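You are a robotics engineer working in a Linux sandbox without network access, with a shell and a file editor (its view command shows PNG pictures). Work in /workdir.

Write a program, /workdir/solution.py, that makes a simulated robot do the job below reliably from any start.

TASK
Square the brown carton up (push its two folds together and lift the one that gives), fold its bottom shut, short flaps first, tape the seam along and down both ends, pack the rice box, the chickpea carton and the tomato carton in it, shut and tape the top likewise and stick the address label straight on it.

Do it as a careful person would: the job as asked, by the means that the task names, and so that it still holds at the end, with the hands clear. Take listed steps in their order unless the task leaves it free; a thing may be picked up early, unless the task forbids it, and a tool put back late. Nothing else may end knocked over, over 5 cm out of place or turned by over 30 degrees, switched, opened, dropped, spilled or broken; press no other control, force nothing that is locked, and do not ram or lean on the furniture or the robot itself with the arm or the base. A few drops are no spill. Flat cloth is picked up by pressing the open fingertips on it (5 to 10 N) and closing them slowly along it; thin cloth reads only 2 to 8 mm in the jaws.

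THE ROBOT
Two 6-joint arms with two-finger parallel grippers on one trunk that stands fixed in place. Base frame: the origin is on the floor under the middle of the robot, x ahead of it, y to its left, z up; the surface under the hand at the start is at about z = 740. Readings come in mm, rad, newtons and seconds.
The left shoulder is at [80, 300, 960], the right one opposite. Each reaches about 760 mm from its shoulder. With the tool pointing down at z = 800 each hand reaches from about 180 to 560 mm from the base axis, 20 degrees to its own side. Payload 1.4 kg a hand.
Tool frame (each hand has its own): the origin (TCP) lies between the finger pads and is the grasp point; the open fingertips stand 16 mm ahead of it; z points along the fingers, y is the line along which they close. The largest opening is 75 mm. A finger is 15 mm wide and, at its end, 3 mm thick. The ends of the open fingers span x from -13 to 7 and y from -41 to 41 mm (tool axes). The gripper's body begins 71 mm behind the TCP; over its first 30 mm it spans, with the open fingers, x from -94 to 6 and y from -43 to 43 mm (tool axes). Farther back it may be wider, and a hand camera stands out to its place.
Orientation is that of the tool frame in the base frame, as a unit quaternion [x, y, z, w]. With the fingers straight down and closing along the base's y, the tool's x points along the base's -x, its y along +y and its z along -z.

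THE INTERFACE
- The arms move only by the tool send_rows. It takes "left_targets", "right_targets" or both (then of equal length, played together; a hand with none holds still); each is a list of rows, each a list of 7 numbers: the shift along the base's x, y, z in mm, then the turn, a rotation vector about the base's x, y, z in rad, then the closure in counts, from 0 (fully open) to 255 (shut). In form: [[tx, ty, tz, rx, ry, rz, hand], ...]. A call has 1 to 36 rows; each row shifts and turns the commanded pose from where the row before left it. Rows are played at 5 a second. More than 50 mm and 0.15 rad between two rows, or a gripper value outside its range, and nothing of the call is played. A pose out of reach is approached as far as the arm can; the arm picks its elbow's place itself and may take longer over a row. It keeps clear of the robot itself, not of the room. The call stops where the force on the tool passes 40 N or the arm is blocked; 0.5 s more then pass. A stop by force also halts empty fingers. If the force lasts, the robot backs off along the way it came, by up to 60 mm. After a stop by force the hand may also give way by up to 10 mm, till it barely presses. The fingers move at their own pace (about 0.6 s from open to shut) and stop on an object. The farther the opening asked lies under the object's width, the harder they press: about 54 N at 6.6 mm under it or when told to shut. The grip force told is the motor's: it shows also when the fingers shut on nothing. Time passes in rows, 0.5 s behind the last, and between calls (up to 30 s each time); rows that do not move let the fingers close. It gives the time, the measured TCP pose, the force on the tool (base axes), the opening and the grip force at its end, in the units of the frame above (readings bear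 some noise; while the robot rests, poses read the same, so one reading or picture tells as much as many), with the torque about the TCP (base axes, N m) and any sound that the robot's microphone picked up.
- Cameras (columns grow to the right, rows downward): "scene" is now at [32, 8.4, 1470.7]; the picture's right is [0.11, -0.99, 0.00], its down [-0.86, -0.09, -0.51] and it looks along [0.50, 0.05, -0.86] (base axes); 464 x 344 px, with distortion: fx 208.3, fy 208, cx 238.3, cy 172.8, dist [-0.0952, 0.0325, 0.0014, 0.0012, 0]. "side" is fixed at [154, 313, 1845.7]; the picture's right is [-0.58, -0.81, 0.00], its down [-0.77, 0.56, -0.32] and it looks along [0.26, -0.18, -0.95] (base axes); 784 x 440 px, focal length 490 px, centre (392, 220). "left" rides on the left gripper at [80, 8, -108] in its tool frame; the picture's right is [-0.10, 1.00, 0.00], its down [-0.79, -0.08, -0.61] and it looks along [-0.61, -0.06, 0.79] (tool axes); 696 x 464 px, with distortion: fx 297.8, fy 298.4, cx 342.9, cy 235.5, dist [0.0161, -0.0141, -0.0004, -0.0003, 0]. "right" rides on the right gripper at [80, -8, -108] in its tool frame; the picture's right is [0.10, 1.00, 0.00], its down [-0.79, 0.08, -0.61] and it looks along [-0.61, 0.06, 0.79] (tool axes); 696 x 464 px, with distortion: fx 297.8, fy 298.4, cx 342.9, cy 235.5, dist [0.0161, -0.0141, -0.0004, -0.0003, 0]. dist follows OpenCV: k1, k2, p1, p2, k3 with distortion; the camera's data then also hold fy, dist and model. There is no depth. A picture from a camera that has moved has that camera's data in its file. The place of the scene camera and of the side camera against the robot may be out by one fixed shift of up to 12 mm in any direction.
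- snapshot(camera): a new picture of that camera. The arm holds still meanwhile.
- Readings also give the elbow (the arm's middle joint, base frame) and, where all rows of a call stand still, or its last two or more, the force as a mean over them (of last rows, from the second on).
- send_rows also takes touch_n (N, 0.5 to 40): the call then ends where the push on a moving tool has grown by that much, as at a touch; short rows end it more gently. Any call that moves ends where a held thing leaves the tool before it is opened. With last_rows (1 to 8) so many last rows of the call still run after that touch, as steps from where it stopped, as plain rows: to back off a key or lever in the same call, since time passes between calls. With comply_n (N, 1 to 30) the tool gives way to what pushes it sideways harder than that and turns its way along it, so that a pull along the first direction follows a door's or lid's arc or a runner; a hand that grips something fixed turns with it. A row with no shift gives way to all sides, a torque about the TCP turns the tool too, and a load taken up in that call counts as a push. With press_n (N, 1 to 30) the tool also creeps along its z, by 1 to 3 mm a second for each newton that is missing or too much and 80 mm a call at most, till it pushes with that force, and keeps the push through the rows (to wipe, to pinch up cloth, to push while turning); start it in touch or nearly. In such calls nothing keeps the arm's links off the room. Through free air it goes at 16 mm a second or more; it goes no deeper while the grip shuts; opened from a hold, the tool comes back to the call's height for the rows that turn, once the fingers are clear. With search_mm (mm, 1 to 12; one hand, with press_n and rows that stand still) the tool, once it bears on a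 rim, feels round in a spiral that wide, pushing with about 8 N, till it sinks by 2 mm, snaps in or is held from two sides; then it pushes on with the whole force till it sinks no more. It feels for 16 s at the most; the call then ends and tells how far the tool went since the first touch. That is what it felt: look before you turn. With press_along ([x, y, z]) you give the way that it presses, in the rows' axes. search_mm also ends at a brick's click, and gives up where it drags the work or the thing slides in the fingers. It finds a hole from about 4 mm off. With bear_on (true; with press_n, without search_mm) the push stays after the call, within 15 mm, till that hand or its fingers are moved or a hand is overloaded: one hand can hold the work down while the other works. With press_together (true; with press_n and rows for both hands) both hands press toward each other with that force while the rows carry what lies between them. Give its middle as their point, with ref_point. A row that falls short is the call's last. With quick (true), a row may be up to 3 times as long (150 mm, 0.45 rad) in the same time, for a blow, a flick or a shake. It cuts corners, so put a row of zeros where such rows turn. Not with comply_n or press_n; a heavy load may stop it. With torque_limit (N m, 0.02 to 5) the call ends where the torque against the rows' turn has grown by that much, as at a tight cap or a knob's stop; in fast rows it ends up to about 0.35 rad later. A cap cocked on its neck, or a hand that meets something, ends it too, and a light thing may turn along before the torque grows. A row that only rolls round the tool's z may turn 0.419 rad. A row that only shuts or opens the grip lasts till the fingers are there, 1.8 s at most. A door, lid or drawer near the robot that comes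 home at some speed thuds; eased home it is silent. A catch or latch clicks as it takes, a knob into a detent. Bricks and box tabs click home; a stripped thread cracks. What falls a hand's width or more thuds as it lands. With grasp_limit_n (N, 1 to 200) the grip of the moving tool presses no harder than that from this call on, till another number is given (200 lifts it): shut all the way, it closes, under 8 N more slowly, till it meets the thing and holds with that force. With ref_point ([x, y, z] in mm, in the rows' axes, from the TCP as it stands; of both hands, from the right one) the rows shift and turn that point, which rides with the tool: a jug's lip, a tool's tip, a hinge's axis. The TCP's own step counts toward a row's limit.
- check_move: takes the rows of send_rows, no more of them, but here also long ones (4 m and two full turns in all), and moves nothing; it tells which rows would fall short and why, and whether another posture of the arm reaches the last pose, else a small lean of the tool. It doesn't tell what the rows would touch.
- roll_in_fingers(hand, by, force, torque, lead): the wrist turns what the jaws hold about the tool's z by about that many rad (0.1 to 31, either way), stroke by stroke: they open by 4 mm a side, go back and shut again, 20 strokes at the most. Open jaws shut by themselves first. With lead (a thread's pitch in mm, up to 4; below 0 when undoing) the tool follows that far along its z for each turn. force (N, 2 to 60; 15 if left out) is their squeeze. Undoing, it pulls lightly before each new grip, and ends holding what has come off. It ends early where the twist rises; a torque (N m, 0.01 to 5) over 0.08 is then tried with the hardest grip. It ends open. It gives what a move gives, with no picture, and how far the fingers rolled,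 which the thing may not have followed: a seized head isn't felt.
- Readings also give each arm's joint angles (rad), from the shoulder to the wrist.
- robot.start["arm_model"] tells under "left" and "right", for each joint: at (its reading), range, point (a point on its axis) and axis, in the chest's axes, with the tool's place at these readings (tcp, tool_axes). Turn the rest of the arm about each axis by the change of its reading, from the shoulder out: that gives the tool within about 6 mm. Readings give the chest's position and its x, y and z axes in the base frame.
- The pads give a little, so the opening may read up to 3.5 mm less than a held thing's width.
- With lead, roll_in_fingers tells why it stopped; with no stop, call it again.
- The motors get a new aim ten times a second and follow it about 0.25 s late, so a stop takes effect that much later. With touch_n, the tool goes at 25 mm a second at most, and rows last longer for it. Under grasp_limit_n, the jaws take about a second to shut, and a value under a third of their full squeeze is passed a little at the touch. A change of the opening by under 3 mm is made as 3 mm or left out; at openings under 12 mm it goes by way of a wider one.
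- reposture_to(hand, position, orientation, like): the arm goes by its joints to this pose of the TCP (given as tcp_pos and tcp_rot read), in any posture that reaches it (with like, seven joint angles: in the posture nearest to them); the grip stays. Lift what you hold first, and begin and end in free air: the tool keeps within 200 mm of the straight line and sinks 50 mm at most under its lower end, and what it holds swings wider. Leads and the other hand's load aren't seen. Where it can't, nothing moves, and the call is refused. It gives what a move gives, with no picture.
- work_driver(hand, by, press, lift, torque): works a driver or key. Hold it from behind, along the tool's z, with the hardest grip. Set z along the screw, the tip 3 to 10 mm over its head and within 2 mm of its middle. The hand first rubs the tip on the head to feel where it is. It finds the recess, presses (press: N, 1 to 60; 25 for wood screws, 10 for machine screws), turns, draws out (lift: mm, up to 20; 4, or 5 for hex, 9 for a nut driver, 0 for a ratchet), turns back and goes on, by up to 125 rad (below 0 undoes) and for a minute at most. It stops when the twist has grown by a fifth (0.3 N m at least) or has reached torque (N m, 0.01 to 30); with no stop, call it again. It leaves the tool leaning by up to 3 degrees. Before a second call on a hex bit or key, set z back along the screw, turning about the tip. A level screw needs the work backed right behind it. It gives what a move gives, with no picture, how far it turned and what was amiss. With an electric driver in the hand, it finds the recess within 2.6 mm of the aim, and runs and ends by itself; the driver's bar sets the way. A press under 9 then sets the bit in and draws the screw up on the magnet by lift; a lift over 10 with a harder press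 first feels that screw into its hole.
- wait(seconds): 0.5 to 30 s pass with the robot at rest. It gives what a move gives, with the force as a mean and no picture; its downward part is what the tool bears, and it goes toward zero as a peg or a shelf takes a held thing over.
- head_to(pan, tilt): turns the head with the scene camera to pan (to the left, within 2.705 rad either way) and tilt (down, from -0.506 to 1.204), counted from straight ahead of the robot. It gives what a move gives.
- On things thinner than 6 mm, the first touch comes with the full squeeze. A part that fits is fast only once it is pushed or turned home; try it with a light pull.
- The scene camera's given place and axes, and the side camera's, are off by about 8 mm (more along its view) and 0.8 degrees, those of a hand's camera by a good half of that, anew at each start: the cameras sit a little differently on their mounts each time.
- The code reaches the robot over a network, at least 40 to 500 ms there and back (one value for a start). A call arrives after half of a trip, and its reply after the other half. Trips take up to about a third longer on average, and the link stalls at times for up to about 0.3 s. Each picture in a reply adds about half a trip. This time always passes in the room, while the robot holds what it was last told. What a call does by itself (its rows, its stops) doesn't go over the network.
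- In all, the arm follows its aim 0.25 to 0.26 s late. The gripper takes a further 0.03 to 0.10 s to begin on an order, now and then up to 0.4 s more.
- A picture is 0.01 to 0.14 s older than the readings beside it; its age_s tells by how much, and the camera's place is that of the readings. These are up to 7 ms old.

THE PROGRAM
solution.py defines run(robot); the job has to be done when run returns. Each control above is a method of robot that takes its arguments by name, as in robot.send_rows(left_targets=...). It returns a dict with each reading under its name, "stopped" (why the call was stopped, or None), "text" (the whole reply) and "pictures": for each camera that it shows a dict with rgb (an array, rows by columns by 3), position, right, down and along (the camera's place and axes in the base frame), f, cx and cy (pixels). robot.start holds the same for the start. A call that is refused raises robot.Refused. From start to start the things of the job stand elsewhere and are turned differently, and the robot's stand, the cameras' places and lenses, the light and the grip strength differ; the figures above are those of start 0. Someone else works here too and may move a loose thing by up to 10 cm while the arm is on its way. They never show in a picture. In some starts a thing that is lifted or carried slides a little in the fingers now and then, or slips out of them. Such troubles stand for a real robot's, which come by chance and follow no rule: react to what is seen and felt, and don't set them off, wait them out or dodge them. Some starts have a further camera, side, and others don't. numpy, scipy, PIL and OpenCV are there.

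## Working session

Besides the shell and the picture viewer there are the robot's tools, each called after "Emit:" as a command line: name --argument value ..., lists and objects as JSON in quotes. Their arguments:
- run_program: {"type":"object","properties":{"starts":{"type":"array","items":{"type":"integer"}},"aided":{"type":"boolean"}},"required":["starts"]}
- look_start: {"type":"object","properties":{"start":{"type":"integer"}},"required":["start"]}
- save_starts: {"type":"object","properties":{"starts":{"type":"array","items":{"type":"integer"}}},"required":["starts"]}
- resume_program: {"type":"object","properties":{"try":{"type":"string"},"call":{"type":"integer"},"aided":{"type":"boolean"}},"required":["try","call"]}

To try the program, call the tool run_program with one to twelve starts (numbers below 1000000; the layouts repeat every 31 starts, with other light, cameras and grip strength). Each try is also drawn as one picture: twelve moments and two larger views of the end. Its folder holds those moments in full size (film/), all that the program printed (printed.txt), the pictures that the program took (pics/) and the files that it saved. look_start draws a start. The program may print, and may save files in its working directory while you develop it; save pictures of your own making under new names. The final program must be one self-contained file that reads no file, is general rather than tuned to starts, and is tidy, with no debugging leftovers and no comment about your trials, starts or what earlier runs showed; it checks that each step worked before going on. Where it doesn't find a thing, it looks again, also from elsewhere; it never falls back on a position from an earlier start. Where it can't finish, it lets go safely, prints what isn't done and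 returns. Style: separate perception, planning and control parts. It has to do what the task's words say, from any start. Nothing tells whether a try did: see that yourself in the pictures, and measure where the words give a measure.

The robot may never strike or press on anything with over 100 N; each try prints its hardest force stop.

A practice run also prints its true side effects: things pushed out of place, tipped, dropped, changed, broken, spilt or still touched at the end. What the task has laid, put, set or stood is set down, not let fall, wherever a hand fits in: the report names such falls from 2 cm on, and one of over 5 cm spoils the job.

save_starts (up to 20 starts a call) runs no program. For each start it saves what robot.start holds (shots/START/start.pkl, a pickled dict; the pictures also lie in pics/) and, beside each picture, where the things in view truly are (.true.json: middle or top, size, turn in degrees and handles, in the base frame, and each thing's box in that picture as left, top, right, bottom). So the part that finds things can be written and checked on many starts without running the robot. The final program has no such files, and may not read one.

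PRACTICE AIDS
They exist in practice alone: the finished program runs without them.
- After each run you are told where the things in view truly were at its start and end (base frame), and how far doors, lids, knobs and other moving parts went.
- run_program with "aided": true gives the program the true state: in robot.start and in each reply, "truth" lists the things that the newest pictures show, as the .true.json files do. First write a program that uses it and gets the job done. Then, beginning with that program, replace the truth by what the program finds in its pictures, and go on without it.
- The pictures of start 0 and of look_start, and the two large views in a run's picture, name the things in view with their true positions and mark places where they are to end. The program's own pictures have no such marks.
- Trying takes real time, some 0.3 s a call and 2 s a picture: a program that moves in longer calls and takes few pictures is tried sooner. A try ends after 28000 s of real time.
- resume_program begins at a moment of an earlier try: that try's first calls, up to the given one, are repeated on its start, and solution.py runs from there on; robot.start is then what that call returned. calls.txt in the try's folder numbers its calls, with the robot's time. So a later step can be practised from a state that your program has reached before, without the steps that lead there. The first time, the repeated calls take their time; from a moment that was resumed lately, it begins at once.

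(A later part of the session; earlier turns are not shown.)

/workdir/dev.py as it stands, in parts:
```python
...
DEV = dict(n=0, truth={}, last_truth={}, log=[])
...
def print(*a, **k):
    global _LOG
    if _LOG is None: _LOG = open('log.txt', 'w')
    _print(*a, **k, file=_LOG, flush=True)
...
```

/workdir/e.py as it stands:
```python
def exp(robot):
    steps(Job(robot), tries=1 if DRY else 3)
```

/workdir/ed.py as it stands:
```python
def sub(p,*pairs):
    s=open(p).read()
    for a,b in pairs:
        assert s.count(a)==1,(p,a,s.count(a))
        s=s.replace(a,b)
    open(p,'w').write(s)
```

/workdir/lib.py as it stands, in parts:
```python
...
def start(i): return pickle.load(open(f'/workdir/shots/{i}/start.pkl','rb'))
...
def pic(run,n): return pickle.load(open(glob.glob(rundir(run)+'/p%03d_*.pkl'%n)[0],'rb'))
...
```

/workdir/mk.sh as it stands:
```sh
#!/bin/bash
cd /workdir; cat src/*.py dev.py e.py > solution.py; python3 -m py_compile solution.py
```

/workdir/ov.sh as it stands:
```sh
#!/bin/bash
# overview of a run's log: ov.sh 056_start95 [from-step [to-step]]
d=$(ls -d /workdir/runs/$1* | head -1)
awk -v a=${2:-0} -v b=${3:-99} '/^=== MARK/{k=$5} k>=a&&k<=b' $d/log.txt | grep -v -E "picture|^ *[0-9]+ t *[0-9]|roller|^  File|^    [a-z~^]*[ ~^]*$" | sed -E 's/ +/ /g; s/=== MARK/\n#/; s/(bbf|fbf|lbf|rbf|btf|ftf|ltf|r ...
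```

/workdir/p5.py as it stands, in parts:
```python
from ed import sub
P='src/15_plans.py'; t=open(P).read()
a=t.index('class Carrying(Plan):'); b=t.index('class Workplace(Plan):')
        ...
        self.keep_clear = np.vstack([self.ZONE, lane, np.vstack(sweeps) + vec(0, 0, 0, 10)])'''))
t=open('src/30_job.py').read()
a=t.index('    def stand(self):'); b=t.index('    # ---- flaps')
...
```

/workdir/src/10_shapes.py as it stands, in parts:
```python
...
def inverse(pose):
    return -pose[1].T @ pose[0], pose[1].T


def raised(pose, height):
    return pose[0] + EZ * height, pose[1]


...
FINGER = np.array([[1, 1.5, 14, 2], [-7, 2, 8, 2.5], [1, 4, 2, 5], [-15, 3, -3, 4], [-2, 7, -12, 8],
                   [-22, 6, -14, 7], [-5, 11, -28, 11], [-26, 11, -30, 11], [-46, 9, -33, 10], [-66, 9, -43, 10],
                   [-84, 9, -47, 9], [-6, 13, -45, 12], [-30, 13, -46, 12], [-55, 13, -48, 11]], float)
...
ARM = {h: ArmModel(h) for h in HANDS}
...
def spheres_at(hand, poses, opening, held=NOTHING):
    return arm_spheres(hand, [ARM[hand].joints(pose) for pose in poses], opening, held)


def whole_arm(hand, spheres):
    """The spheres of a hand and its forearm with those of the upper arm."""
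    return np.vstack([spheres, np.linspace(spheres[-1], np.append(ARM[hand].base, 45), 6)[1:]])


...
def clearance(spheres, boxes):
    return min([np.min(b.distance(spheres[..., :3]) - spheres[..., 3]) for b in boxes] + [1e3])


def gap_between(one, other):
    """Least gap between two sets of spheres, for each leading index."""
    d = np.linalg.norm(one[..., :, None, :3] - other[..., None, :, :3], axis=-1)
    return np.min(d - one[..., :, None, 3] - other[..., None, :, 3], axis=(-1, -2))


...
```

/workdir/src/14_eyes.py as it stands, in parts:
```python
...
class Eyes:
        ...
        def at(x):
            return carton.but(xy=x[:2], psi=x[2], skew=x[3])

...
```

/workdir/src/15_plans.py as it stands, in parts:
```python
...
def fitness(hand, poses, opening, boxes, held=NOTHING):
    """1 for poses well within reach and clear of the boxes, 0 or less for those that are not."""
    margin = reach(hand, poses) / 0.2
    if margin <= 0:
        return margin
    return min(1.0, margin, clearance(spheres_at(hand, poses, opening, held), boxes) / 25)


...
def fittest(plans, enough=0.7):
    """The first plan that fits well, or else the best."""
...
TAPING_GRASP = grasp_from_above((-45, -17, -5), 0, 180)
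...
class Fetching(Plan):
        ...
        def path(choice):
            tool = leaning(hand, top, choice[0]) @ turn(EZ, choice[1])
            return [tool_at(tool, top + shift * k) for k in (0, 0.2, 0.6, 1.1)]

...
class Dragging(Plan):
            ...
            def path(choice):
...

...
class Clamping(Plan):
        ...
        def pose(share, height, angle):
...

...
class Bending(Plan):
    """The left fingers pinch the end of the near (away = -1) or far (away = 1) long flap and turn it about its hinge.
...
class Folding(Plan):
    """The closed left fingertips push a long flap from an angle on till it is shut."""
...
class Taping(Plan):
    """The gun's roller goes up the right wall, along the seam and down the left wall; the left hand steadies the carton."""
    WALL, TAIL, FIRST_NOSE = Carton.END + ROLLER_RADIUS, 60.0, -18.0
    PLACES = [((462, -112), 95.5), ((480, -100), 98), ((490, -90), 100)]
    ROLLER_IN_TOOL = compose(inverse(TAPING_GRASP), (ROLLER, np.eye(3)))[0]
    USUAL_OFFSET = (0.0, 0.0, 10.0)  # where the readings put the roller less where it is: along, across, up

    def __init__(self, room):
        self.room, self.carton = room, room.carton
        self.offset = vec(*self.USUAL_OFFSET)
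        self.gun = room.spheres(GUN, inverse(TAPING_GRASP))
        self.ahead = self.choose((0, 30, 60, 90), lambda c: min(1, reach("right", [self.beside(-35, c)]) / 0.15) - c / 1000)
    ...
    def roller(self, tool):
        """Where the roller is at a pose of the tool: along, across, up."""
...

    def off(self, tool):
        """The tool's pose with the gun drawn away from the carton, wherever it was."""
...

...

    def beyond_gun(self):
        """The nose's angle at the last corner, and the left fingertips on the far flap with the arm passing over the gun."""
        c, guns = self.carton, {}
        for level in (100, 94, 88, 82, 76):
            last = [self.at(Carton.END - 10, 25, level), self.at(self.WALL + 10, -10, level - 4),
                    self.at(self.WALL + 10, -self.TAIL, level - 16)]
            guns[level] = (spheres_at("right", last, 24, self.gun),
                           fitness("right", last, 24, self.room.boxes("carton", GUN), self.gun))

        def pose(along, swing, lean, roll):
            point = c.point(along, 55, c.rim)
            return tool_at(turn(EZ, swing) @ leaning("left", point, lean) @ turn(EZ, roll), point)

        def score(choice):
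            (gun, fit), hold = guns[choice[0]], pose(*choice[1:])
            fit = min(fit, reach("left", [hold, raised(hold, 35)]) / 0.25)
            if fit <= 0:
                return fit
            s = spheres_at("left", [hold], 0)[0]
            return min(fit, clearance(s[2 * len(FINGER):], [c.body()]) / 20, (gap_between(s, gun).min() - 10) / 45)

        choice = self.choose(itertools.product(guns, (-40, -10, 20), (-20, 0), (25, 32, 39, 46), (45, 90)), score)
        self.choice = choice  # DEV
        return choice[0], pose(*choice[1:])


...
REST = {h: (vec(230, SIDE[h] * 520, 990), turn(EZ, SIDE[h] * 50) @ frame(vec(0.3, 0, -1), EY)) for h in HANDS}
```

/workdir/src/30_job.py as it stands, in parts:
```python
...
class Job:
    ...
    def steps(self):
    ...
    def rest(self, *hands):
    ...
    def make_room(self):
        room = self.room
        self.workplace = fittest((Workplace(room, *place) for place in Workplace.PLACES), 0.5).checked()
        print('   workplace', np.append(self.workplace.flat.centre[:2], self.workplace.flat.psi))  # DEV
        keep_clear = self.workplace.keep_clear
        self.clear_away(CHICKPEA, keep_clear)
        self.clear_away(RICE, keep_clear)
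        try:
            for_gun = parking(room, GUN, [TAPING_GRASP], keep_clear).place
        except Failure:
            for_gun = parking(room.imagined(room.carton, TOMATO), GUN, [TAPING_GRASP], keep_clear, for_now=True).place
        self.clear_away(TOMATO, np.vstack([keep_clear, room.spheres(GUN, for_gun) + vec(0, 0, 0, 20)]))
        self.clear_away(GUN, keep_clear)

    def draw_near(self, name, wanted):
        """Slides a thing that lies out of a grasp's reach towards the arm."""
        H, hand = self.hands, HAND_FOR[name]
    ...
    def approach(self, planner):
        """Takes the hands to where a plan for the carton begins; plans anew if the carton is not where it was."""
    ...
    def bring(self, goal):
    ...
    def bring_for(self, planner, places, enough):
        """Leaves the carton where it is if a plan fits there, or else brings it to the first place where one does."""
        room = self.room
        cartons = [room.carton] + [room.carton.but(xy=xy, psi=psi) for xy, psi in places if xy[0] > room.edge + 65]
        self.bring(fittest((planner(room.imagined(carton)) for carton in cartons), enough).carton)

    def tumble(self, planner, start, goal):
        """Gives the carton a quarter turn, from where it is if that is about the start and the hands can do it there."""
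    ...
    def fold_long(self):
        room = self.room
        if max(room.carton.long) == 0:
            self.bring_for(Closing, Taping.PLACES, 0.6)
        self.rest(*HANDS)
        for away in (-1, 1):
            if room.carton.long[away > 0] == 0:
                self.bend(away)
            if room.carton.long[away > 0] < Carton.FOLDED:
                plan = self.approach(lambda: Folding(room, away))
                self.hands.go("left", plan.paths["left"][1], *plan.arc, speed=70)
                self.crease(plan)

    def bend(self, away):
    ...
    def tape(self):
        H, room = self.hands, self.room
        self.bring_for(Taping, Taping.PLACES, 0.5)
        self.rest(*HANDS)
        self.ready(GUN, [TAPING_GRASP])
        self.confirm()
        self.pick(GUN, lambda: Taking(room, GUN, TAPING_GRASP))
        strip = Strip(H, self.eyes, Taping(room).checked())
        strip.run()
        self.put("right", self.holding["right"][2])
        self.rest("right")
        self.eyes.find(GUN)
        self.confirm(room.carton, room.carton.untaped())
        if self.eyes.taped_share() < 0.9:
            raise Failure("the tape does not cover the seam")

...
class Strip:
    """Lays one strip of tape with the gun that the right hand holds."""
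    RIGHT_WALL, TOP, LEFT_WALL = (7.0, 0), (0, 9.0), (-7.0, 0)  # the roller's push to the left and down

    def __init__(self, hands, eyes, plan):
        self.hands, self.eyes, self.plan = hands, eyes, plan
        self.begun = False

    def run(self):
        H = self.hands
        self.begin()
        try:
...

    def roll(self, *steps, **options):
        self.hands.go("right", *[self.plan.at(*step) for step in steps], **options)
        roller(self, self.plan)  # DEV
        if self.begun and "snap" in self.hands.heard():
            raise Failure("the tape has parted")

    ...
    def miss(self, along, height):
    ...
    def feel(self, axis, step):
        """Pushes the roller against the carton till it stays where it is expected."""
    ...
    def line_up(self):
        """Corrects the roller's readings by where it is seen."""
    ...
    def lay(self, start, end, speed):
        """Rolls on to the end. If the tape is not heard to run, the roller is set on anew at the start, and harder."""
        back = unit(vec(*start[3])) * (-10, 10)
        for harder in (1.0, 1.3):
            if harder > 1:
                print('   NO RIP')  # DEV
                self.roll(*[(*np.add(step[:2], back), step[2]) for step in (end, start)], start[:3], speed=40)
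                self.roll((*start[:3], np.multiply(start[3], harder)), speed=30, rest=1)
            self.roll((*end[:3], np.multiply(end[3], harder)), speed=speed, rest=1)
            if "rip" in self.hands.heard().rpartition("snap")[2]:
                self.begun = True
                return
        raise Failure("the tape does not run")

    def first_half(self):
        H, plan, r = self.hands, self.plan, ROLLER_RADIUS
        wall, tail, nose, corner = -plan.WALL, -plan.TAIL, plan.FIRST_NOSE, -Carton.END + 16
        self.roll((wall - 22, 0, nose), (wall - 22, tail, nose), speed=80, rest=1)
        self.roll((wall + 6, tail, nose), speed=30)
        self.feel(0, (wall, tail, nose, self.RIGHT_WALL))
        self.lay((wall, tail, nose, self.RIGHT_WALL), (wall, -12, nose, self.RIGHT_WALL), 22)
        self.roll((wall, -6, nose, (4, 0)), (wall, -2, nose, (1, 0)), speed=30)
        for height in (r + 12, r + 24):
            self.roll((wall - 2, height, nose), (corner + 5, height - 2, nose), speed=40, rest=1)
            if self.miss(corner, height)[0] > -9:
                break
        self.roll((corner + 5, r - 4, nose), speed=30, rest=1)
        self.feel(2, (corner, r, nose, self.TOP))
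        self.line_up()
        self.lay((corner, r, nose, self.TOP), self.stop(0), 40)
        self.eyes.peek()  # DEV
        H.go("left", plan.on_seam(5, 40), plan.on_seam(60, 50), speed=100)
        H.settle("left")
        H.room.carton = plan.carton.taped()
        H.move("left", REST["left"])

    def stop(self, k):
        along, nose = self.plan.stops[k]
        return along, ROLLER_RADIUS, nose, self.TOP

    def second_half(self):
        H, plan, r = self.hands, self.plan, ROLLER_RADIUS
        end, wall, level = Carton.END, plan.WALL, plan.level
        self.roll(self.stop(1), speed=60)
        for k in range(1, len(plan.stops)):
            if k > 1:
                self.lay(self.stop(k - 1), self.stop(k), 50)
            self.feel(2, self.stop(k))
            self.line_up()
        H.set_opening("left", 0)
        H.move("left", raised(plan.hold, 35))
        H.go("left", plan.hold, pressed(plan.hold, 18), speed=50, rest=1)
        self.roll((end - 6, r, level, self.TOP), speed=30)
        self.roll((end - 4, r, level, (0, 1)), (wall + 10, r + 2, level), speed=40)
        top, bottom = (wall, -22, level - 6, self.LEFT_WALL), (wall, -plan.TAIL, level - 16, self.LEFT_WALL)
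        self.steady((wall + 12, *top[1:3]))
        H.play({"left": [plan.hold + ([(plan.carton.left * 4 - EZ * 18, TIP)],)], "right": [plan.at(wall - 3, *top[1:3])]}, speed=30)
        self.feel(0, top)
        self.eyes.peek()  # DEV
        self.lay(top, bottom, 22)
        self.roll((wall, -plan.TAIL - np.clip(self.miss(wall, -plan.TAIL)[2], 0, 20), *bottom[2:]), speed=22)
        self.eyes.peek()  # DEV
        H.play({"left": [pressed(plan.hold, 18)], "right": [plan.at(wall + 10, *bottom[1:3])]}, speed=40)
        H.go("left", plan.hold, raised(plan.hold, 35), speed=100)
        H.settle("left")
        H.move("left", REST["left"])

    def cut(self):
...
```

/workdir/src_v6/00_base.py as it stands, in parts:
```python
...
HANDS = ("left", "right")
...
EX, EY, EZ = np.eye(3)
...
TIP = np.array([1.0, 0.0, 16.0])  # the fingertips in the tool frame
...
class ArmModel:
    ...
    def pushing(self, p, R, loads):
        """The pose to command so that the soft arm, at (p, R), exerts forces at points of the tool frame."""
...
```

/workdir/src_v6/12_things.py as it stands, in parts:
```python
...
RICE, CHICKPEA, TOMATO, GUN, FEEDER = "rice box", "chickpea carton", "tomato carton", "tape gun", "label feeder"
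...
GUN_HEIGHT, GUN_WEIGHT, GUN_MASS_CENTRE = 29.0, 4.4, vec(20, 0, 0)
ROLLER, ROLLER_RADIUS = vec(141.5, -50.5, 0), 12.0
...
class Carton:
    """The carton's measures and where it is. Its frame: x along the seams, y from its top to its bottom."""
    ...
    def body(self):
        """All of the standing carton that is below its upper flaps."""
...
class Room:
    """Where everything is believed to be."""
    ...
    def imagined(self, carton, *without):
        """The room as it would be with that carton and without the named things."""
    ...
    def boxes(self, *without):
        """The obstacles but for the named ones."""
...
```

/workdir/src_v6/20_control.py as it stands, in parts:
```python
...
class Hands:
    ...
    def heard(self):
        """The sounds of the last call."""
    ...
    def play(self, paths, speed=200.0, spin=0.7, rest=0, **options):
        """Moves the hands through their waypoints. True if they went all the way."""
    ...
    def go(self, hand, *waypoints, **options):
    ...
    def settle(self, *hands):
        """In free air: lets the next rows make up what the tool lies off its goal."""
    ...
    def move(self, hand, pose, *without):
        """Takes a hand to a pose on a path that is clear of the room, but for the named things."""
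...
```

```bash
cd /workdir && sed -n 610,700p runs/075_start157/log.txt | grep -v picture | cut -c1-200
```

```text
402 t828.4 | r [310 -580 766] e[-0.1 -0.3 -1.1] r[0 0 0] F[0 0 1] o59.7 
403 t830.5 | r [310 -580 766] e[-0.4 -1.4 -0.8] r[0 0 0] F[0 1 1] o21.8 
404 t832.1 | r [317 -580 840] e[-8. -2.6 -5.7] r[-1 2 0] F[0 0 -4] o21.8 
    plan Taping 0.7
405 t838.2 | r [585 -398 1010] e[-3.  -1.2 -21.2] r[1 4 0] F[0 1 -4] o21.8 
406 t839.7 | r [586 -398 968] e[-4.1  0.5 -19.6] r[1 4 0] F[-1 0 -4] o21.8 
407 t842.3 | r [583 -396 917] e[0. 0. 0.] r[0 0 0] F[0 0 2] o21.8 TOUCH2r
     roller [-202.8   94.   -92.5] off [0.  0.  1.7]
     ROLLER seen [-195.3   94.   -92.5] 1.06 true [-192.3   93.3  -91.1] carton off [-3.6 -3.3] 0.2
409 t845.4 | r [494 -383 1043] e[0.1 -0.4 -14. ] r[-1 3 0] F[1 -1 -5] o21.8 
410 t850.7 | l [459 -44 934] e[-0.8 -0.6 0.3] r[0 0 0] F[-1 0 0] o74.9 
411 t853.9 | l [448 -31 842] e[10.3 -16.7 22.8] r[-6 -3 -1] F[-3 3 19] o74.5 
412 t855.2 | l [441 -21 830] e[14.7 -24.9 29.8] r[-8 -4 -2] F[-4 4 24] o74.5 
413 t856.3 | l [441 -21 833] e[15.6 -24.4 28.2] r[-8 -4 -2] F[-4 2 22] o74.5 
414 t857.6 | r [492 -360 1033] e[-4.8  0.1 -21.2] r[1 5 1] F[0 -1 -4] o21.8 
     roller [-156.7   -3.1   -0.2] off [-7.5  0.   1.7]
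     ROLLER seen [-158.2   -6.1   -0.2] 0.96 true [-155.8   -5.9   -1. ] carton off [-3.5 -2.7] 0.2
416 t859.9 | r [495 -358 973] e[-4.2  0.6 -19.4] r[1 4 1] F[0 -1 -3] o21.8 
     roller [-156.4   -1.5  -59.1] off [-6.   3.   1.7]
417 t861.7 | r [493 -330 974] e[-4.9 -3.6 -20. ] r[0 4 0] F[-1 -1 -4] o21.8 
     roller [-135.8   -1.3  -60.6] off [-6.   3.   1.7]
418 t863.4 | r [488 -312 967] e[0.9 -22.2 -14.4] r[-8 2 -5] F[-1 -8 -3] o21.8 heard: rip
     roller [-131.    -3.4  -59.1] off [-6.   3.   1.7]
419 t866.7 | r [488 -308 1016] e[1.6 -24.4 -16.1] r[-8 2 -5] F[0 -8 -7] o21.8 heard: snap, rip, rip
     roller [-134.4   -1.1  -12.3] off [-1.5  3.   1.7]
420 t868.6 | r [492 -328 1032] e[-2.9 -5.1 -20.8] r[-1 4 -1] F[1 -1 -5] o21.8 
     roller [-137.9   -0.6   -2.8] off [-1.5  3.   1.7]
421 t871.4 | r [490 -298 1058] e[-3.2 -1.4 -22.4] r[0 5 0] F[1 0 -4] o21.8 
     roller [-102.9   -0.3   22.7] off [-1.5  3.   1.7]
422 t872.9 | r [490 -298 1044] e[-2.6 -0.4 -14.1] r[1 3 0] F[1 0 -2] o21.8 
     roller [-101.     5.1   17.4] off [-1.5  3.   1.7]
423 t875.2 | r [484 -307 1004] e[3.5 2.9 19.7] r[5 -4 0] F[0 0 5] o21.8 heard: rip
     roller [-107.    -1.1   11. ] off [-1.5  3.   1.7]
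     ROLLER seen [-99.5   0.4  12. ] 1.0 true [-98.3   0.8  12.7] carton off [-3.5 -2.7] -0.0
425 t879.4 | r [472 -192 1019] e[6.2 1. 28. ] r[4 -6 -1] F[0 -1 7] o21.8 heard: rip, rip, rip
     roller [-43.5   4.4  14.7] off [-9.   1.5  0.7]
   peek [-3.5 -2.7] -0.0 tilt 90 bbf=90 btf=90 bw=92 fbf=90 ftf=90 lbf=89 ltf=96 lw=87 rtf=90
427 t881.7 | l [459 -45 916] e[0.3 1.5 -1.6] r[0 0 0] F[2 -1 1] o74.9 
428 t886.8 | l [230 520 990] e[1. -0.8 -0.1] r[1 0 0] F[1 0 1] o74.9 
429 t890.8 | r [463 -12 978] e[-0.8 -1.5 8.8] r[-5 -1 1] F[1 1 6] o21.8 
     roller [-35.6   1.9  10.9] off [-9.   1.5  0.7]
430 t892.0 | r [463 -12 978] e[-0.8 -1.1 8.3] r[-6 -1 1] F[0 0 7] o21.8 
     roller [-35.7   1.8  10.9] off [-9.   1.5  0.7]
     ROLLER seen [-46.2  -1.2  12. ] 1.04 true [-46.2  -1.8  11.4] carton off [-3.5 -2.8] -0.1
432 t894.6 | r [461 54 978] e[-1.2 -8.2 2.2] r[-8 0 -1] F[0 -2 7] o21.8 heard: rip
     roller [ 7.9 -6.7 11.2] off [ 1.5  4.5 -0.5]
433 t895.7 | r [461 54 978] e[-1.2 -8.2 2.3] r[-8 0 -1] F[0 -2 6] o21.8 
     roller [ 7.6 -6.4 11.6] off [ 1.5  4.5 -0.5]
     ROLLER seen [ 6.1 -7.9 12. ] 1.24 true [ 5.  -8.5 11.9] carton off [-3.5 -2.8] -0.1
435 t898.6 | r [457 126 946] e[-2.2 -7.7 2.2] r[-10  1 -1] F[-1 -2 4] o21.8 heard: rip
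     roller [56.7 -6.8 11.3] off [ 3.   6.  -0.9]
436 t899.8 | r [457 126 946] e[-2.2 -7.7 2.2] r[-10  1 -1] F[0 -2 4] o21.8 
     roller [56.7 -6.8 11.3] off [ 3.   6.  -0.9]
     ROLLER seen [67.2  5.2 12. ] 0.49 true [57.4 -6.2 10.2] carton off [-3.5 -2.8] -0.1
438 t902.6 | r [452 188 910] e[-1.2 -6.9 1.6] r[-12  1 -1] F[0 -2 6] o21.8 heard: rip, rip
     roller [103.8  -5.7  11.6] off [ 3.   6.  -1.5]
439 t903.7 | r [452 188 910] e[-1.2 -6.9 1.7] r[-12  1 -1] F[0 -1 6] o21.8 
     roller [103.8  -5.7  11.7] off [ 3.   6.  -1.5]
     ROLLER seen [106.8  -5.7  12. ] 1.09 true [105.   -4.3  12. ] carton off [-3.5 -2.6] 0.0
441 t911.9 | l [517 -133 892] e[-1.5 0.1 1.7] r[0 0 0] F[0 1 0] o0.0 
442 t915.5 | l [474 -92 799] e[39.2 -38.3 54.1] r[-9 -12 -2] F[-2 2 24] o0.0 
443 t916.4 | r [451 193 909] e[-1.3 -6.2 1.7] r[-12  1 -1] F[-1 -3 5] o21.8 
     roller [112.7  -6.   11.1] off [-0.   6.  -1.9]
444 t918.3 | r [449 220 925] e[-1.5 -2.3 -9.3] r[1 1 0] F[-2 -5 -3] o21.8 
     roller [143.6  -2.8  14.6] off [-0.   6.  -1.9]
445 t919.9 | r [450 214 908] e[-2. -0.9 -8.9] r[2 1 0] F[0 0 -3] o21.8 
     roller [147.5  -3.1 -22.3] off [-0.   6.  -1.9]
446 t921.0 | r [450 214 908] e[-1.  -1. -10.7] r[2 1 0] F[-2 -4 -4] o21.8 
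     roller [147.   -0.9 -23.4] off [-0.   6.  -1.9]
447 t922.3 | l [472 -77 794] e[42. -51.2 57.6] r[-11 -13 -4] F[-4 -1 22] o0.0 | r [451 200 908] e[-1.5  2. -10.7] r[2 1 1] F[2 5 -6] o21.8 heard: rip
448 t923.8 | r [452 183 903] e[-0.6 16.4 -7.4] r[7 0 5] F[-1 6 -4] o21.8 
     roller [132.4   0.1 -22.4] off [-0.   6.  -1.9]
   peek [-3.5 -2.8] -0.2 tilt 90 bbf=90 btf=90 fbf=90 ftf=90 lbf=89 ltf=96 rbf=89 rtf=90 rw=87
450 t926.3 | r [453 163 893] e[-1.2 22.6 -7.2] r[9 0 6] F[0 8 -4] o21.8 heard: rip, snap, rip
     roller [135.5   2.2 -60.2] off [-3.1  6.  -1.9]
451 t927.4 | r [453 186 900] e[0. 0. 0.] r[0 0 0] F[0 7 -6] o21.8 right OUT: row 1 (row 1: the arm would meet the other arm; short by 6.0 mm and 0.0 rad) ; heard: rip, snap, rip
!!! Failure('the tape has parted')
452 t929.7 | l [509 -117 902] e[-0.4 0.7 -0.6] r[1 0 0] F[-3 2 -1] o0.0 
453 t931.2 | r [433 177 944] e[0.2 -18.2 -1.6] r[-6 0 -5] F[1 2 -5] o21.8 
!!! 2598, in exp
    steps(Job(robot), tries=1 if DRY else 3)
    ~~~~~^^^^^^^^^^^^^^^^^^^^^^^^^^^^^^^^^^^
```

```bash
cd /workdir && ./ov.sh 075_start160 4 6 1500; sed -n 140,200p dev.py; cat dryall.sh
```

```text
|# 82 step 4 fold the short bottom flaps t 149| Creasing 1.0| moved=False tip 90 [440.3 2.1] 87.2 skew 0 (7972 0.85 0.96) (7972 0.85 0.96) ERR [5.3 2. ] -0.3 miss 1 lw=90 rw=90| peek [13.8 -0.3] -5.2 tilt 90 lbf=172 lw=85 rbf=149 rw=85| peek [ 0.9 10.8] -11.3 tilt 90 lbf=154 lw=84 rbf=171 rw=84| C=0 tip 90 [452.1 9.2] 71.9 (7741 0.91 0.87) (7734 0.91 0.85) ERR [3.9 0.1] -1.2 miss 3 lbf=104 lw=87 rbf=104 rw=87
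# 96 step 5 fold the long bottom flaps t 182| Carrying 1.0| moved=False tip 90 [452.4 8.2] 72.4 (7506 0.87 0.90) (7506 0.87 0.90) ERR [ 4.4 -0.5] -0.7 miss 2 lbf=104 lw=87 rbf=104 rw=87| spans [240 238 236 235 234 234]| C=0 tip 90 [ 467.2 -106.3] 94.7 (7141 0.88 0.95) ERR [7.1 0.7] -0.5 miss 2 lbf=100 lw=87 rbf=100 rw=87| Bending 1.0| moved=False tip 90 [ 467.2 -105.4] 94.0 (7182 0.88 0.96) (7182 0.88 0.96) ERR [7.2 1.6] -1.0 miss 2 lbf=100 lw=87 rbf=100| peek [-0.4 10.2] -1.4 tilt 90 lbf=94 lw=87 rbf=94 rw=87| peek [-2.1 23.4] -0.6 tilt 90 btf=7 fbf=75 lbf=93 lw=88 rbf=93 rw=88| C=0 tip 90 [ 499.5 -102.6] 94.1 (40.0, 0.0) (6723 0.86 1.01) (6608 0.84 0.84) ERR [6. 0.5] -0.6 miss 1 rbf=93 rw=87| Folding 0.99| moved=False tip 90 [ 499. -100.5] 94.9 (40.0, 0.0) (4332 0.85 0.94) (4332 0.85 0.94) ERR [6.7 3.5] 0.1 miss 2 fbf=37 lbf=93 lw=87 rbf=93 rw=87| peek [-0.8 5.4] -1.4 tilt 90 btf=4 fbf=90 lbf=93 lw=87 rbf=93 rw=87| C=0 tip 90 [513. -99.7] 90.6 (50.0, 0.0) (6631 0.87 0.91) ERR [6.5 1.6] -1.2 miss 0 rw=87| Bending 0.51| moved=False tip 90 [512.4 -99.2] 90.8 (50.0, 0.0) (6689 0.87 0.92) (6689 0.87 0.92) ERR [7.1 3.7] -0.8 miss 2 fbf=50 lbf=93 lw=87 rbf=93| peek [0.6 8. ] -1.3 tilt 91 fbf=50 lbf=93 lw=87 rbf=93 rw=87| peek [1.1 3.3] -1.4 tilt 90 bbf=77 fbf=50 lbf=93 lw=87 rbf=93 rw=87| C=0 tip 90 [526.1 -97.2] 88.7 (50.0, 40.0) (5554 0.87 0.97) (4889 0.66 0.82) ERR [7.6 1.9] -0.6 miss 1 rw=87| Folding -0.0|!!! Failure('no way found for folding')| Folding -0.0|!!! Failure('no wa

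    return room
def mark(J, k, label=''):
    st = dict(k=k, hands={k: v for k, v in vars(J.hands).items() if k not in ('robot', 'room', 'read')}, room=room_state(J.room), holding=J.holding, gun_home=J.gun_home, packing=J.packing,
              workplace=J.workplace and (J.workplace.flat.centre, J.workplace.keep_clear, J.workplace.flat.psi), truth=DEV['truth'], eyes={k: v for k, v in vars(J.eyes).items() if k not in ('H', 'hands', 'room')})
    pickle.dump(st, open('state%03d.pkl' % DEV['n'], 'wb')); print('=== MARK', DEV['n'], 'step', k, label, 't', round(J.hands.read['clock']))
def resume(robot, run, call):
    import glob
    J = Job(robot); d = glob.glob('/workdir/runs/%s*' % run)[0]; st = pickle.load(open(d + '/state%03d.pkl' % call, 'rb'))
    vars(J.hands).update(st['hands']); load_room(J.room, st['room']); J.holding, J.gun_home, DEV['truth'] = st['holding'], st['gun_home'], st['truth']; vars(J.eyes).update(st['eyes']); J.packing = st['packing']
    if st['workplace']: J.workplace = Workplace.__new__(Workplace); J.workplace.flat = Carton(st['workplace'][0], st['workplace'][2], flat=True); J.workplace.keep_clear = st['workplace'][1]; f = J.workplace.flat; m = f.centre + f.left * Squaring.OUTSIDE; J.workplace.side = Carton(m, f.psi, skew=18); J.workplace.standing = f.but(flat=False, tip=90, xy=(min(m[0], max(435, J.room.edge + 92)), m[1]))
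    DEV['log'] = [x for x in pickle.load(open(d + '/reads.pkl', 'rb')) if x[0] <= call]; DEV['n'] = call
    return J, st['k']
def steps(J, first=0, last=99, tries=3):
    for k, (name, step) in list(enumerate(J.steps() + [('gun back', J.return_gun)]))[first:last + 1]:
        mark(J, k, name); J.persist(step, tries)
    mark(J, k + 1, 'end')
def run(robot):
    import traceback
    try: exp(robot)
    except BaseException: print('!!! ' + traceback.format_exc()[-700:])
#!/bin/bash
cd /workdir
one(){ OMP_NUM_THREADS=1 OPENBLAS_NUM_THREADS=1 python3 dry.py $1 > /tmp/dryout_$1.txt 2>&1; }
export -f one
echo ${@:-$(seq 0 30)} | tr ' ' '\n' | xargs -P2 -I{} bash -c 'one {}'
for i in ${@:-$(seq 0 30)}; do python3 - $i <<'P'
import sys,re
t=open('/tmp/dryout_%s.txt'%sys.argv[1]).read()
low=[f'{a}{b}' for a,b in re.findall(r'plan (\w+) (-?[\d.]+)',t) if float(b)<0.4]
last=re.findall(r'step (\d+)',t)
print(sys.argv[1],'step',last[-1:] ,re.findall(r'edge (\d+)',t),re.findall(r'workplace (\[.*?\])',t),'moves',t.count('Moving'),low,re.findall(r'!!! (\w+\(.*\))\n',t)[:1] or (t[-200:] if '!!!' in t or 'Error' in t else ''),[l[:70] for l in t.split('\n') if re.match(r'\d+ \{',l) and not re.match(r"\d+ \{'(left|right) table': \(-[0-9],",l) and 'REACH\': ((0.0' not in l and '((-0.01), 1,' not in l and '((-0.02), 1,' not in l])
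P
done
```

```bash
cd /workdir && sed -n 318,352p runs/075_start157/log.txt | grep -v picture | cut -c1-170; grep -n "def pushing" -A16 src/00_base.py; cat lib.py | head -30
```

```text
208 t437.6 | r [428 191 936] e[-1.5 -1.5 2.8] r[-13  0 -1] F[1 -1 6] o21.8 
     roller [107.3  -5.2  11.8] off [-0.2  1.5 -1. ]
     ROLLER seen [110.3  -3.7  12. ] 1.16 true [109.   -1.2  12.5] carton off [-2.8 -5.4] -0.2
210 t446.3 | l [510 -130 975] e[-1.9 -1.1 -1. ] r[0 0 0] F[-2 2 -1] o0.0 
211 t449.8 | l [470 -92 882] e[41. -34.9 57.5] r[-10 -13 -2] F[-2 2 22] o0.0 
212 t450.8 | r [425 196 935] e[-1.2 0.3 3.6] r[-12  0 -1] F[0 -2 6] o21.8 
     roller [117.   -2.9  11.3] off [-3.2  0.  -1.2]
213 t452.7 | r [422 225 951] e[-1.6 1.6 -8.1] r[1 1 0] F[-2 -3 -4] o21.8 
     roller [147.9  -1.7  16.1] off [-3.2  0.  -1.2]
214 t454.2 | r [422 226 934] e[-1.1 0.5 -7.3] r[1 1 0] F[1 -1 -4] o21.8 
     roller [148.6  -0.9 -18.9] off [-3.2  0.  -1.2]
215 t455.3 | r [422 226 934] e[-0.6 -1.2 -10.6] r[1 1 0] F[0 0 -4] o21.8 
     roller [147.   -1.1 -23.4] off [-3.2  0.  -1.2]
216 t456.7 | l [468 -77 877] e[46. -47.1 61.5] r[-12 -15 -4] F[-2 0 20] o0.0 | r [424 211 934] e[-1.8  3. -12.3] r[1 1 1] F[0 3 -4] o21.8 
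217 t458.2 | r [425 196 932] e[-1.7 15.4 -9. ] r[3 1 5] F[-1 5 -3] o21.8 heard: rip
     roller [133.8  -0.7 -23.5] off [-3.2  0.  -1.2]
   peek [-2.8  3.8] -0.1 tilt 90 bbf=90 btf=5 bw=92 fbf=90 ftf=-3 lbf=94 ltf=0 lw=87 rbf=97
219 t460.0 | r [426 188 925] e[-3.2 20.1 -7.9] r[3 1 6] F[0 13 -4] o21.8 heard: rip
     roller [135.9   0.6 -53.5] off [-4.8  0.  -1.2]
220 t461.1 | r [426 188 919] e[-2.4 19.6 -6.8] r[3 0 6] F[-2 7 -2] o21.8 
     roller [135.4   0.9 -59.6] off [-4.8  0.  -1.2]
   peek [-3.4  3.7] 0.3 tilt 90 bbf=90 btf=6 bw=92 fbf=90 ftf=-3 lbf=94 ltf=0 lw=87 rbf=97
222 t463.0 | l [470 -92 882] e[43.7 -35.3 57.8] r[-10 -14 -2] F[-2 3 21] o0.0 | r [424 216 929] e[-1. -0.7 -9.1] r[2 1 0] F[-2 -3 -3] o21.8 
223 t465.1 | l [510 -130 975] e[3.6 1.3 -0.3] r[1 -1 0] F[-3 2 -1] o0.0 
224 t471.7 | l [230 520 990] e[-1.9 1.8 -0.2] r[0 0 0] F[0 3 1] o0.0 
225 t475.0 | r [435 115 1195] e[-1.5 -1.3 -15.3] r[-1 1 0] F[0 0 -6] o21.8 heard: snap
   cut:  snap
226 t483.3 | r [308 -578 833] e[-5.5 -1.4 -2.6] r[-1 2 0] F[1 0 -4] o21.8 
227 t484.9 | r [308 -578 780] e[-7.2 -0.3 -4.1] r[0 2 0] F[1 0 -5] o21.8 
228 t486.4 | r [310 -580 768] e[0. 0. 0.] r[0 0 0] F[0 0 -2] o21.8 TOUCH1r
   rests 3.5000030547654433
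229 t488.2 | r [310 -580 768] e[-1.9 1.8 0.1] r[1 0 0] F[0 1 0] o60.1 
122:    def pushing(self, p, R, loads):
123-        """The pose to command so that the soft arm, at (p, R), exerts forces at points of the tool frame."""
124-        if not loads:
125-            return p, R
126-        q = self.solve(p, R)[0]
127-        ps, Rs = self.place(q + np.vstack([np.zeros(6), np.eye(6) * 1e-5]))
128-        torque = np.zeros(6)
129-        for force, local in loads:
130-            points = ps + Rs @ np.asarray(local, float)
131-            torque += (points[1:] - points[0]) @ force / 1e-2
132-        p1, R1 = self.place(q + torque / self.SPRING)
133-        return p + p1 - ps[0], R1 @ Rs[0].T @ R
import glob,pickle,json,sys,os
for f in sorted(glob.glob('/workdir/src/*.py')): exec(compile(open(f).read(),f,'exec'))
from tools_mont import mont
np.set_printoptions(precision=1,suppress=True,linewidth=200)
def start(i): return pickle.load(open(f'/workdir/shots/{i}/start.pkl','rb'))
def truth(i):
    T={}
    for f in glob.glob(f'/workdir/shots/{i}/pics/*.true.json'):
        for t in json.load(open(f))['things']: T[t['name']]=t
    return T
def rundir(run): return sorted(glob.glob('/workdir/runs/*'))[-1] if run=='last' else glob.glob('/workdir/runs/%s*'%run)[0]
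def pic(run,n): return pickle.load(open(glob.glob(rundir(run)+'/p%03d_*.pkl'%n)[0],'rb'))
def plots(series,cols=3,w=330,h=230,out='/workdir/v/a.png'):
    """series: list of (title, [(x,y),...])"""
    rows=(len(series)+cols-1)//cols; im=np.full((rows*h,cols*w,3),255,np.uint8)
    C=[(200,0,0),(0,0,220),(0,150,0),(0,140,220),(150,0,150),(0,0,0)]
    for k,(t,xs) in enumerate(series):
        X=np.concatenate([x for x,y in xs]);Y=np.concatenate([y for x,y in xs]); x0,x1,y0,y1=X.min(),X.max()+1e-9,Y.min(),Y.max()+1e-9
        ox,oy=(k%cols)*w,(k//cols)*h
        P=lambda x,y:(int(ox+10+(x-x0)/(x1-x0)*(w-20)),int(oy+h-10-(y-y0)/(y1-y0)*(h-35)))
        cv2.rectangle(im,P(x0,y0),P(x1,y1),(180,180,180))
        if x0<0<x1: cv2.line(im,P(0,y0),P(0,y1),(200,200,200))
        if y0<0<y1: cv2.line(im,P(x0,0),P(x1,0),(200,200,200))
        for j,(x,y) in enumerate(xs):
            for u,v in zip(x,y): cv2.circle(im,P(u,v),2,C[j%6],-1)
        cv2.putText(im,'%s x[%.3g,%.3g] y[%.3g,%.3g]'%(t,x0,x1,y0,y1),(ox+5,oy+15),0,0.42,(0,0,0))
    cv2.imwrite(out,im)
def true_room(T):
    room=Room()
    for n in ITEMS:
```

```bash
cd /workdir && cat > /tmp/t1.py <<'E'
import sys; sys.path.insert(0,'/workdir')
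exec(open('/workdir/lib.py').read())
import time
def room_of(run,n):
    d=pic(run,n); room=Room(); st=d['room']; vars(room).update(st); c=dict(st['carton']); room.carton=Carton(c.pop('centre'),**c); return room
for n in (209,440):
    room=room_of('075_start157',n); t=time.time(); P=Taping(room); print(room.carton.centre,room.carton.psi,P.choice,P.fit,time.time()-t)
    L=ARM['left'].pushing(*P.hold,[(P.carton.left*4-EZ*18,TIP)])
    p,R=inverse(TAPING_GRASP); W=[(EZ*GUN_WEIGHT,p+R@GUN_MASS_CENTRE)]
    for tail,dn in ((22,6),(50,12),(50,16),(60,16)):
        w=P.at(P.WALL,-tail,P.level-dn,(-7,0)); Rr=ARM['right'].pushing(*w[:2],W+w[2])
        a,b=spheres_at('left',[L],0)[0],spheres_at('right',[Rr],24)[0]
        a0,b0=spheres_at('left',[P.hold],0)[0],spheres_at('right',[w[:2]],24)[0]
        print(tail,dn,'cmd',gap_between(a,b).round(),gap_between(whole_arm('left',a),whole_arm('right',b)).round(),'true',gap_between(a0,b0).round(),gap_between(whole_arm('left',a0),whole_arm('right',b0)).round())
E
python3 /tmp/t1.py
```

```text
[ 456.3 -105.6  875.5] 96.75356506997132 (100, -40, -20, 39, 90) 0.8696744218676393 0.16140198707580566
22 6 cmd 75.0 42.0 true 86.0 46.0
50 12 cmd 77.0 45.0 true 87.0 47.0
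50 16 cmd 65.0 38.0 true 75.0 39.0
60 16 cmd 72.0 42.0 true 83.0 44.0
[ 464.  -106.1  792.2] 94.53794345705137 (82, -40, -20, 39, 90) 0.7033100129048364 0.1580674648284912
22 6 cmd 51.0 51.0 true 61.0 57.0
50 12 cmd 52.0 52.0 true 61.0 59.0
50 16 cmd 41.0 41.0 true 52.0 50.0
60 16 cmd 48.0 48.0 true 57.0 57.0
```

```bash
cd /workdir && cat > /tmp/e1.py <<'E'
import sys; sys.path.insert(0,'/workdir')
from ed import sub
sub('src/15_plans.py',
('WALL, TAIL, FIRST_NOSE = Carton.END + ROLLER_RADIUS, 60.0, -18.0\n',
 '''WALL, TAIL, FIRST_NOSE = Carton.END + ROLLER_RADIUS, 50.0, -18.0
    RIGHT_WALL, TOP, LEFT_WALL = (7.0, 0), (0, 9.0), (-7.0, 0)  # the roller's push to the left and down
'''),
('''        c, guns = self.carton, {}
        for level in (100, 94, 88, 82, 76):
            last = [self.at(Carton.END - 10, 25, level), self.at(self.WALL + 10, -10, level - 4),
                    self.at(self.WALL + 10, -self.TAIL, level - 16)]
            guns[level] = (spheres_at("right", last, 24, self.gun),
                           fitness("right", last, 24, self.room.boxes("carton", GUN), self.gun))
''','''        c, guns = self.carton, {}
        for level in (100, 94, 88, 82, 76):
            last = [self.at(Carton.END - 10, 25, level), self.at(self.WALL + 10, -10, level - 4),
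                    self.at(self.WALL + 10, -self.TAIL - 5, level - 13)]
            aimed = ARM["right"].pushing(*self.at(self.WALL, -self.TAIL, level - 13, self.LEFT_WALL))
            guns[level] = (spheres_at("right", last, 24, self.gun), spheres_at("right", [aimed], 24)[0],
                           fitness("right", last, 24, self.room.boxes("carton", GUN), self.gun))
'''),
('''            (gun, fit), hold = guns[choice[0]], pose(*choice[1:])
''','''            (gun, right, fit), hold = guns[choice[0]], pose(*choice[1:])
'''),
('''            s = spheres_at("left", [hold], 0)[0]
            return min(fit, clearance(s[2 * len(FINGER):], [c.body()]) / 20, (gap_between(s, gun).min() - 10) / 45)
''','''            s, left = spheres_at("left", [hold, ARM["left"].pushing(*self.bracing(hold))], 0)
            return min(fit, clearance(s[2 * len(FINGER):], [c.body()]) / 20, (gap_between(s, gun).min() - 10) / 45,
                       (gap_between(left, right) - 25) / 45, gap_between(whole_arm("left", left), whole_arm("right", right)) / 40)
'''),
('''    def beyond_gun(self):
''','''    def bracing(self, pose):
        """The waypoint at which the left fingertips hold the carton against the roller on the left wall."""
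        return pose + ([(self.carton.left * 4 - EZ * 18, TIP)],)

    def beyond_gun(self):
'''))
sub('src/30_job.py',
('''    RIGHT_WALL, TOP, LEFT_WALL = (7.0, 0), (0, 9.0), (-7.0, 0)  # the roller's push to the left and down
''',''),
('''        except Failure:
            H.settle("right")
            H.go("right", self.plan.off(H.pose("right")), speed=120)
            raise
''','''        except Failure:
            H.play({hand: [H.pose(hand)] for hand in HANDS}, speed=80)
            self.free_left()
            H.settle("right")
            H.go("right", self.plan.off(H.pose("right")), speed=120)
            raise
'''),
('''    def roll(self, *steps, **options):
        self.hands.go("right", *[self.plan.at(*step) for step in steps], **options)
        roller(self, self.plan)  # DEV
        if self.begun and "snap" in self.hands.heard():
''','''    def free_left(self):
        """Lifts the left hand off the carton and takes it away."""
        H = self.hands
        if np.linalg.norm(H.pose("left")[0] - REST["left"][0]) > 30:
            H.go("left", H.goal["left"], raised(H.goal["left"], 45), speed=100)
            H.settle("left")
            H.move("left", REST["left"])

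    def roll(self, *steps, **options):
        """Low on a wall the tape may part on the end of the other strip, which does no harm."""
        self.hands.go("right", *[self.plan.at(*step) for step in steps], **options)
        roller(self, self.plan)  # DEV
        if self.begun and steps[-1][1] > -35 and "snap" in self.hands.heard():
'''),
('''            self.roll((*end[:3], np.multiply(end[3], harder)), speed=speed, rest=1)
            if "rip" in self.hands.heard().rpartition("snap")[2]:
''','''            push = np.multiply(end[3], harder)
            self.roll((*end[:3], push), speed=speed, rest=1)
            sounds, short = self.hands.heard(), self.miss(*end[:2])[2]
            if end[1] < start[1] and short > 3:
                self.roll((end[0], end[1] - min(short, 20), end[2], push), speed=speed, rest=1)
                sounds += self.hands.heard()
            if "rip" in (sounds if self.begun else sounds.rpartition("snap")[2]):
'''),
('''        self.feel(0, (wall, tail, nose, self.RIGHT_WALL))
        self.lay((wall, tail, nose, self.RIGHT_WALL), (wall, -12, nose, self.RIGHT_WALL), 22)
''','''        self.feel(0, (wall, tail, nose, plan.RIGHT_WALL))
        self.lay((wall, tail, nose, plan.RIGHT_WALL), (wall, -12, nose, plan.RIGHT_WALL), 22)
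'''),
('''        self.feel(2, (corner, r, nose, self.TOP))
        self.line_up()
        self.lay((corner, r, nose, self.TOP), self.stop(0), 40)
''','''        self.feel(2, (corner, r, nose, plan.TOP))
        self.line_up()
        self.lay((corner, r, nose, plan.TOP), self.stop(0), 40)
'''),
('return along, ROLLER_RADIUS, nose, self.TOP','return along, ROLLER_RADIUS, nose, self.plan.TOP'),
('''        self.roll((end - 6, r, level, self.TOP), speed=30)
''','''        self.roll((end - 6, r, level, plan.TOP), speed=30)
'''),
('''        top, bottom = (wall, -22, level - 6, self.LEFT_WALL), (wall, -plan.TAIL, level - 16, self.LEFT_WALL)
''','''        top, bottom = (wall, -19, level - 5, plan.LEFT_WALL), (wall, -plan.TAIL, level - 13, plan.LEFT_WALL)
'''),
('''[plan.hold + ([(plan.carton.left * 4 - EZ * 18, TIP)],)]''','[plan.bracing(plan.hold)]'),
('''        self.roll((wall, -plan.TAIL - np.clip(self.miss(wall, -plan.TAIL)[2], 0, 20), *bottom[2:]), speed=22)
''',''),
('''        H.go("left", plan.hold, raised(plan.hold, 35), speed=100)
        H.settle("left")
        H.move("left", REST["left"])
''','''        self.free_left()
'''),
('''        if max(room.carton.long) == 0:
            self.bring_for(Closing, Taping.PLACES, 0.6)
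        self.rest(*HANDS)
        for away in (-1, 1):
            if room.carton.long[away > 0] == 0:
                self.bend(away)
            if room.carton.long[away > 0] < Carton.FOLDED:
                plan = self.approach(lambda: Folding(room, away))
''','''        if max(room.carton.long) == 0:
            self.bring_for(Closing, Taping.PLACES, 0.6)
        for away in (-1, 1):
            if room.carton.long[away > 0] == 0:
                self.bring_for(lambda imagined: Bending(imagined, away), Taping.PLACES, 0.25)
                self.bend(away)
            if room.carton.long[away > 0] < Carton.FOLDED:
                self.bring_for(lambda imagined: Folding(imagined, away), Taping.PLACES, 0.25)
                plan = self.approach(lambda: Folding(room, away))
'''),
('''        self.bring(fittest((planner(room.imagined(carton)) for carton in cartons), enough).carton)
''','''        self.bring(fittest((planner(room.imagined(carton)) for carton in cartons), enough).carton)
        self.rest(*HANDS)
'''),
('''        self.bring_for(Taping, Taping.PLACES, 0.5)
        self.rest(*HANDS)
''','''        self.bring_for(Taping, Taping.PLACES, 0.5)
'''))
E
python3 /tmp/e1.py && sed -i 's/for tail,dn in .*/for tail,dn in ((19,5),(50,13)):/' /tmp/t1.py && python3 /tmp/t1.py
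```

```text
[ 456.3 -105.6  875.5] 96.75356506997132 (100, -40, -20, 39, 90) 0.8696744218676393 0.2578542232513428
19 5 cmd 76.0 43.0 true 86.0 46.0
50 13 cmd 74.0 43.0 true 84.0 45.0
[ 464.  -106.1  792.2] 94.53794345705137 (88, -40, -20, 32, 90) 0.6327803103363123 0.25220751762390137
19 5 cmd 58.0 53.0 true 68.0 61.0
50 13 cmd 54.0 54.0 true 63.0 60.0
```

```bash
cd /workdir && ./mk.sh && time ./dryall.sh 14 15 16 17 18 19 20 21 13 25
```

```text
14 step ['16'] ['276'] ['[380. -25.  90.]'] moves 4 []  ["168 {'right REACH': ((-0.0), 3, [1.22, 1.64, 0.45, -0.63, 0.38, -1.75]"]
15 step ['16'] ['284'] ['[472. -25.  90.]'] moves 4 []  ["167 {'right REACH': ((-0.0), 3, [1.22, 1.64, 0.45, -0.63, 0.38, -1.75]"]
16 step ['16'] ['228'] ['[420. -25.  90.]'] moves 3 []  ["156 {'right REACH': ((-0.0), 3, [1.22, 1.64, 0.45, -0.63, 0.38, -1.75]"]
17 step ['16'] ['270'] ['[472. -25.  90.]'] moves 4 []  ["159 {'right REACH': ((-0.0), 3, [1.22, 1.64, 0.45, -0.63, 0.38, -1.75]"]
18 step ['16'] ['288'] ['[382.2   0.1  95. ]'] moves 4 ['Moving0.39', 'Carrying0.11', 'Carrying0.11']  ["168 {'right REACH': ((-0.0), 3, [1.22, 1.64, 0.45, -0.63, 0.38, -1.75]", "223 {'left feeder': (2, 1)}", "224 {'left feeder': (2, 5)}", "301 {'left feeder': (2, 15)}", "303 {'left feeder': (2, 0)}"]
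19 step ['16'] ['272'] ['[420. -25.  90.]'] moves 4 []  ["159 {'right REACH': ((-0.0), 3, [1.22, 1.64, 0.45, -0.63, 0.38, -1.75]"]
20 step ['16'] ['268'] ['[472. -25.  90.]'] moves 3 []  ["148 {'right REACH': ((-0.0), 3, [1.22, 1.64, 0.45, -0.63, 0.38, -1.75]"]
21 step ['16'] ['268'] ['[472. -25.  90.]'] moves 4 ['Moving0.06']  ["159 {'right REACH': ((-0.0), 3, [1.22, 1.64, 0.45, -0.63, 0.38, -1.75]"]
13 step ['1'] ['378'] ['[472. -25.  90.]'] moves 2 [] ["Failure('no free place for the tomato carton')"] []
25 step ['16'] ['240'] ['[382.2   0.1  95. ]'] moves 4 ['Bending0.35']  ["160 {'right REACH': ((-0.0), 3, [1.22, 1.64, 0.45, -0.63, 0.38, -1.75]"]
real	2m7.499s
user	3m49.854s
sys	0m5.661s
```

```bash
cd /workdir && grep -nE "^ *16[5-9] |plan Taping" /tmp/dryout_14.txt | cut -c1-200; ls dry* | head; grep -E "^ *16[4-9] " /tmp/dry*14*/log.txt 2>/dev/null | cut -c1-150
```

```text
28:    plan Taping 0.66
58:    plan Taping 0.84
71:168 {'right REACH': ((-0.0), 3, [1.22, 1.64, 0.45, -0.63, 0.38, -1.75], [433.0, 225.0, 890.0])}
dry.py
dryall.sh
164 t359.8 | l [515 -137 974] e[0. 0. 0.] r[0 0 0] F[1 0 0] o0.0 
165 t363.3 | l [473 -95 870] e[0. 0. 0.] r[0 0 0] F[1 0 0] o0.0 
166 t364.2 | r [437 193 911] e[-2.2  0.6 -19.6] r[2 -1 -4] F[0 0 0] o25.0 
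167 t365.9 | r [435 223 927] e[-2.2  0.6 -19.6] r[2 -2 -3] F[0 0 0] o25.0 
168 t367.2 | r [435 224 910] e[-2.2  0.6 -19.6] r[2 -2 -4] F[0 0 0] o25.0 
169 t368.3 | r [435 224 910] e[-0.3 -1.7 -8.9] r[2 1 0] F[0 0 0] o25.0 
```

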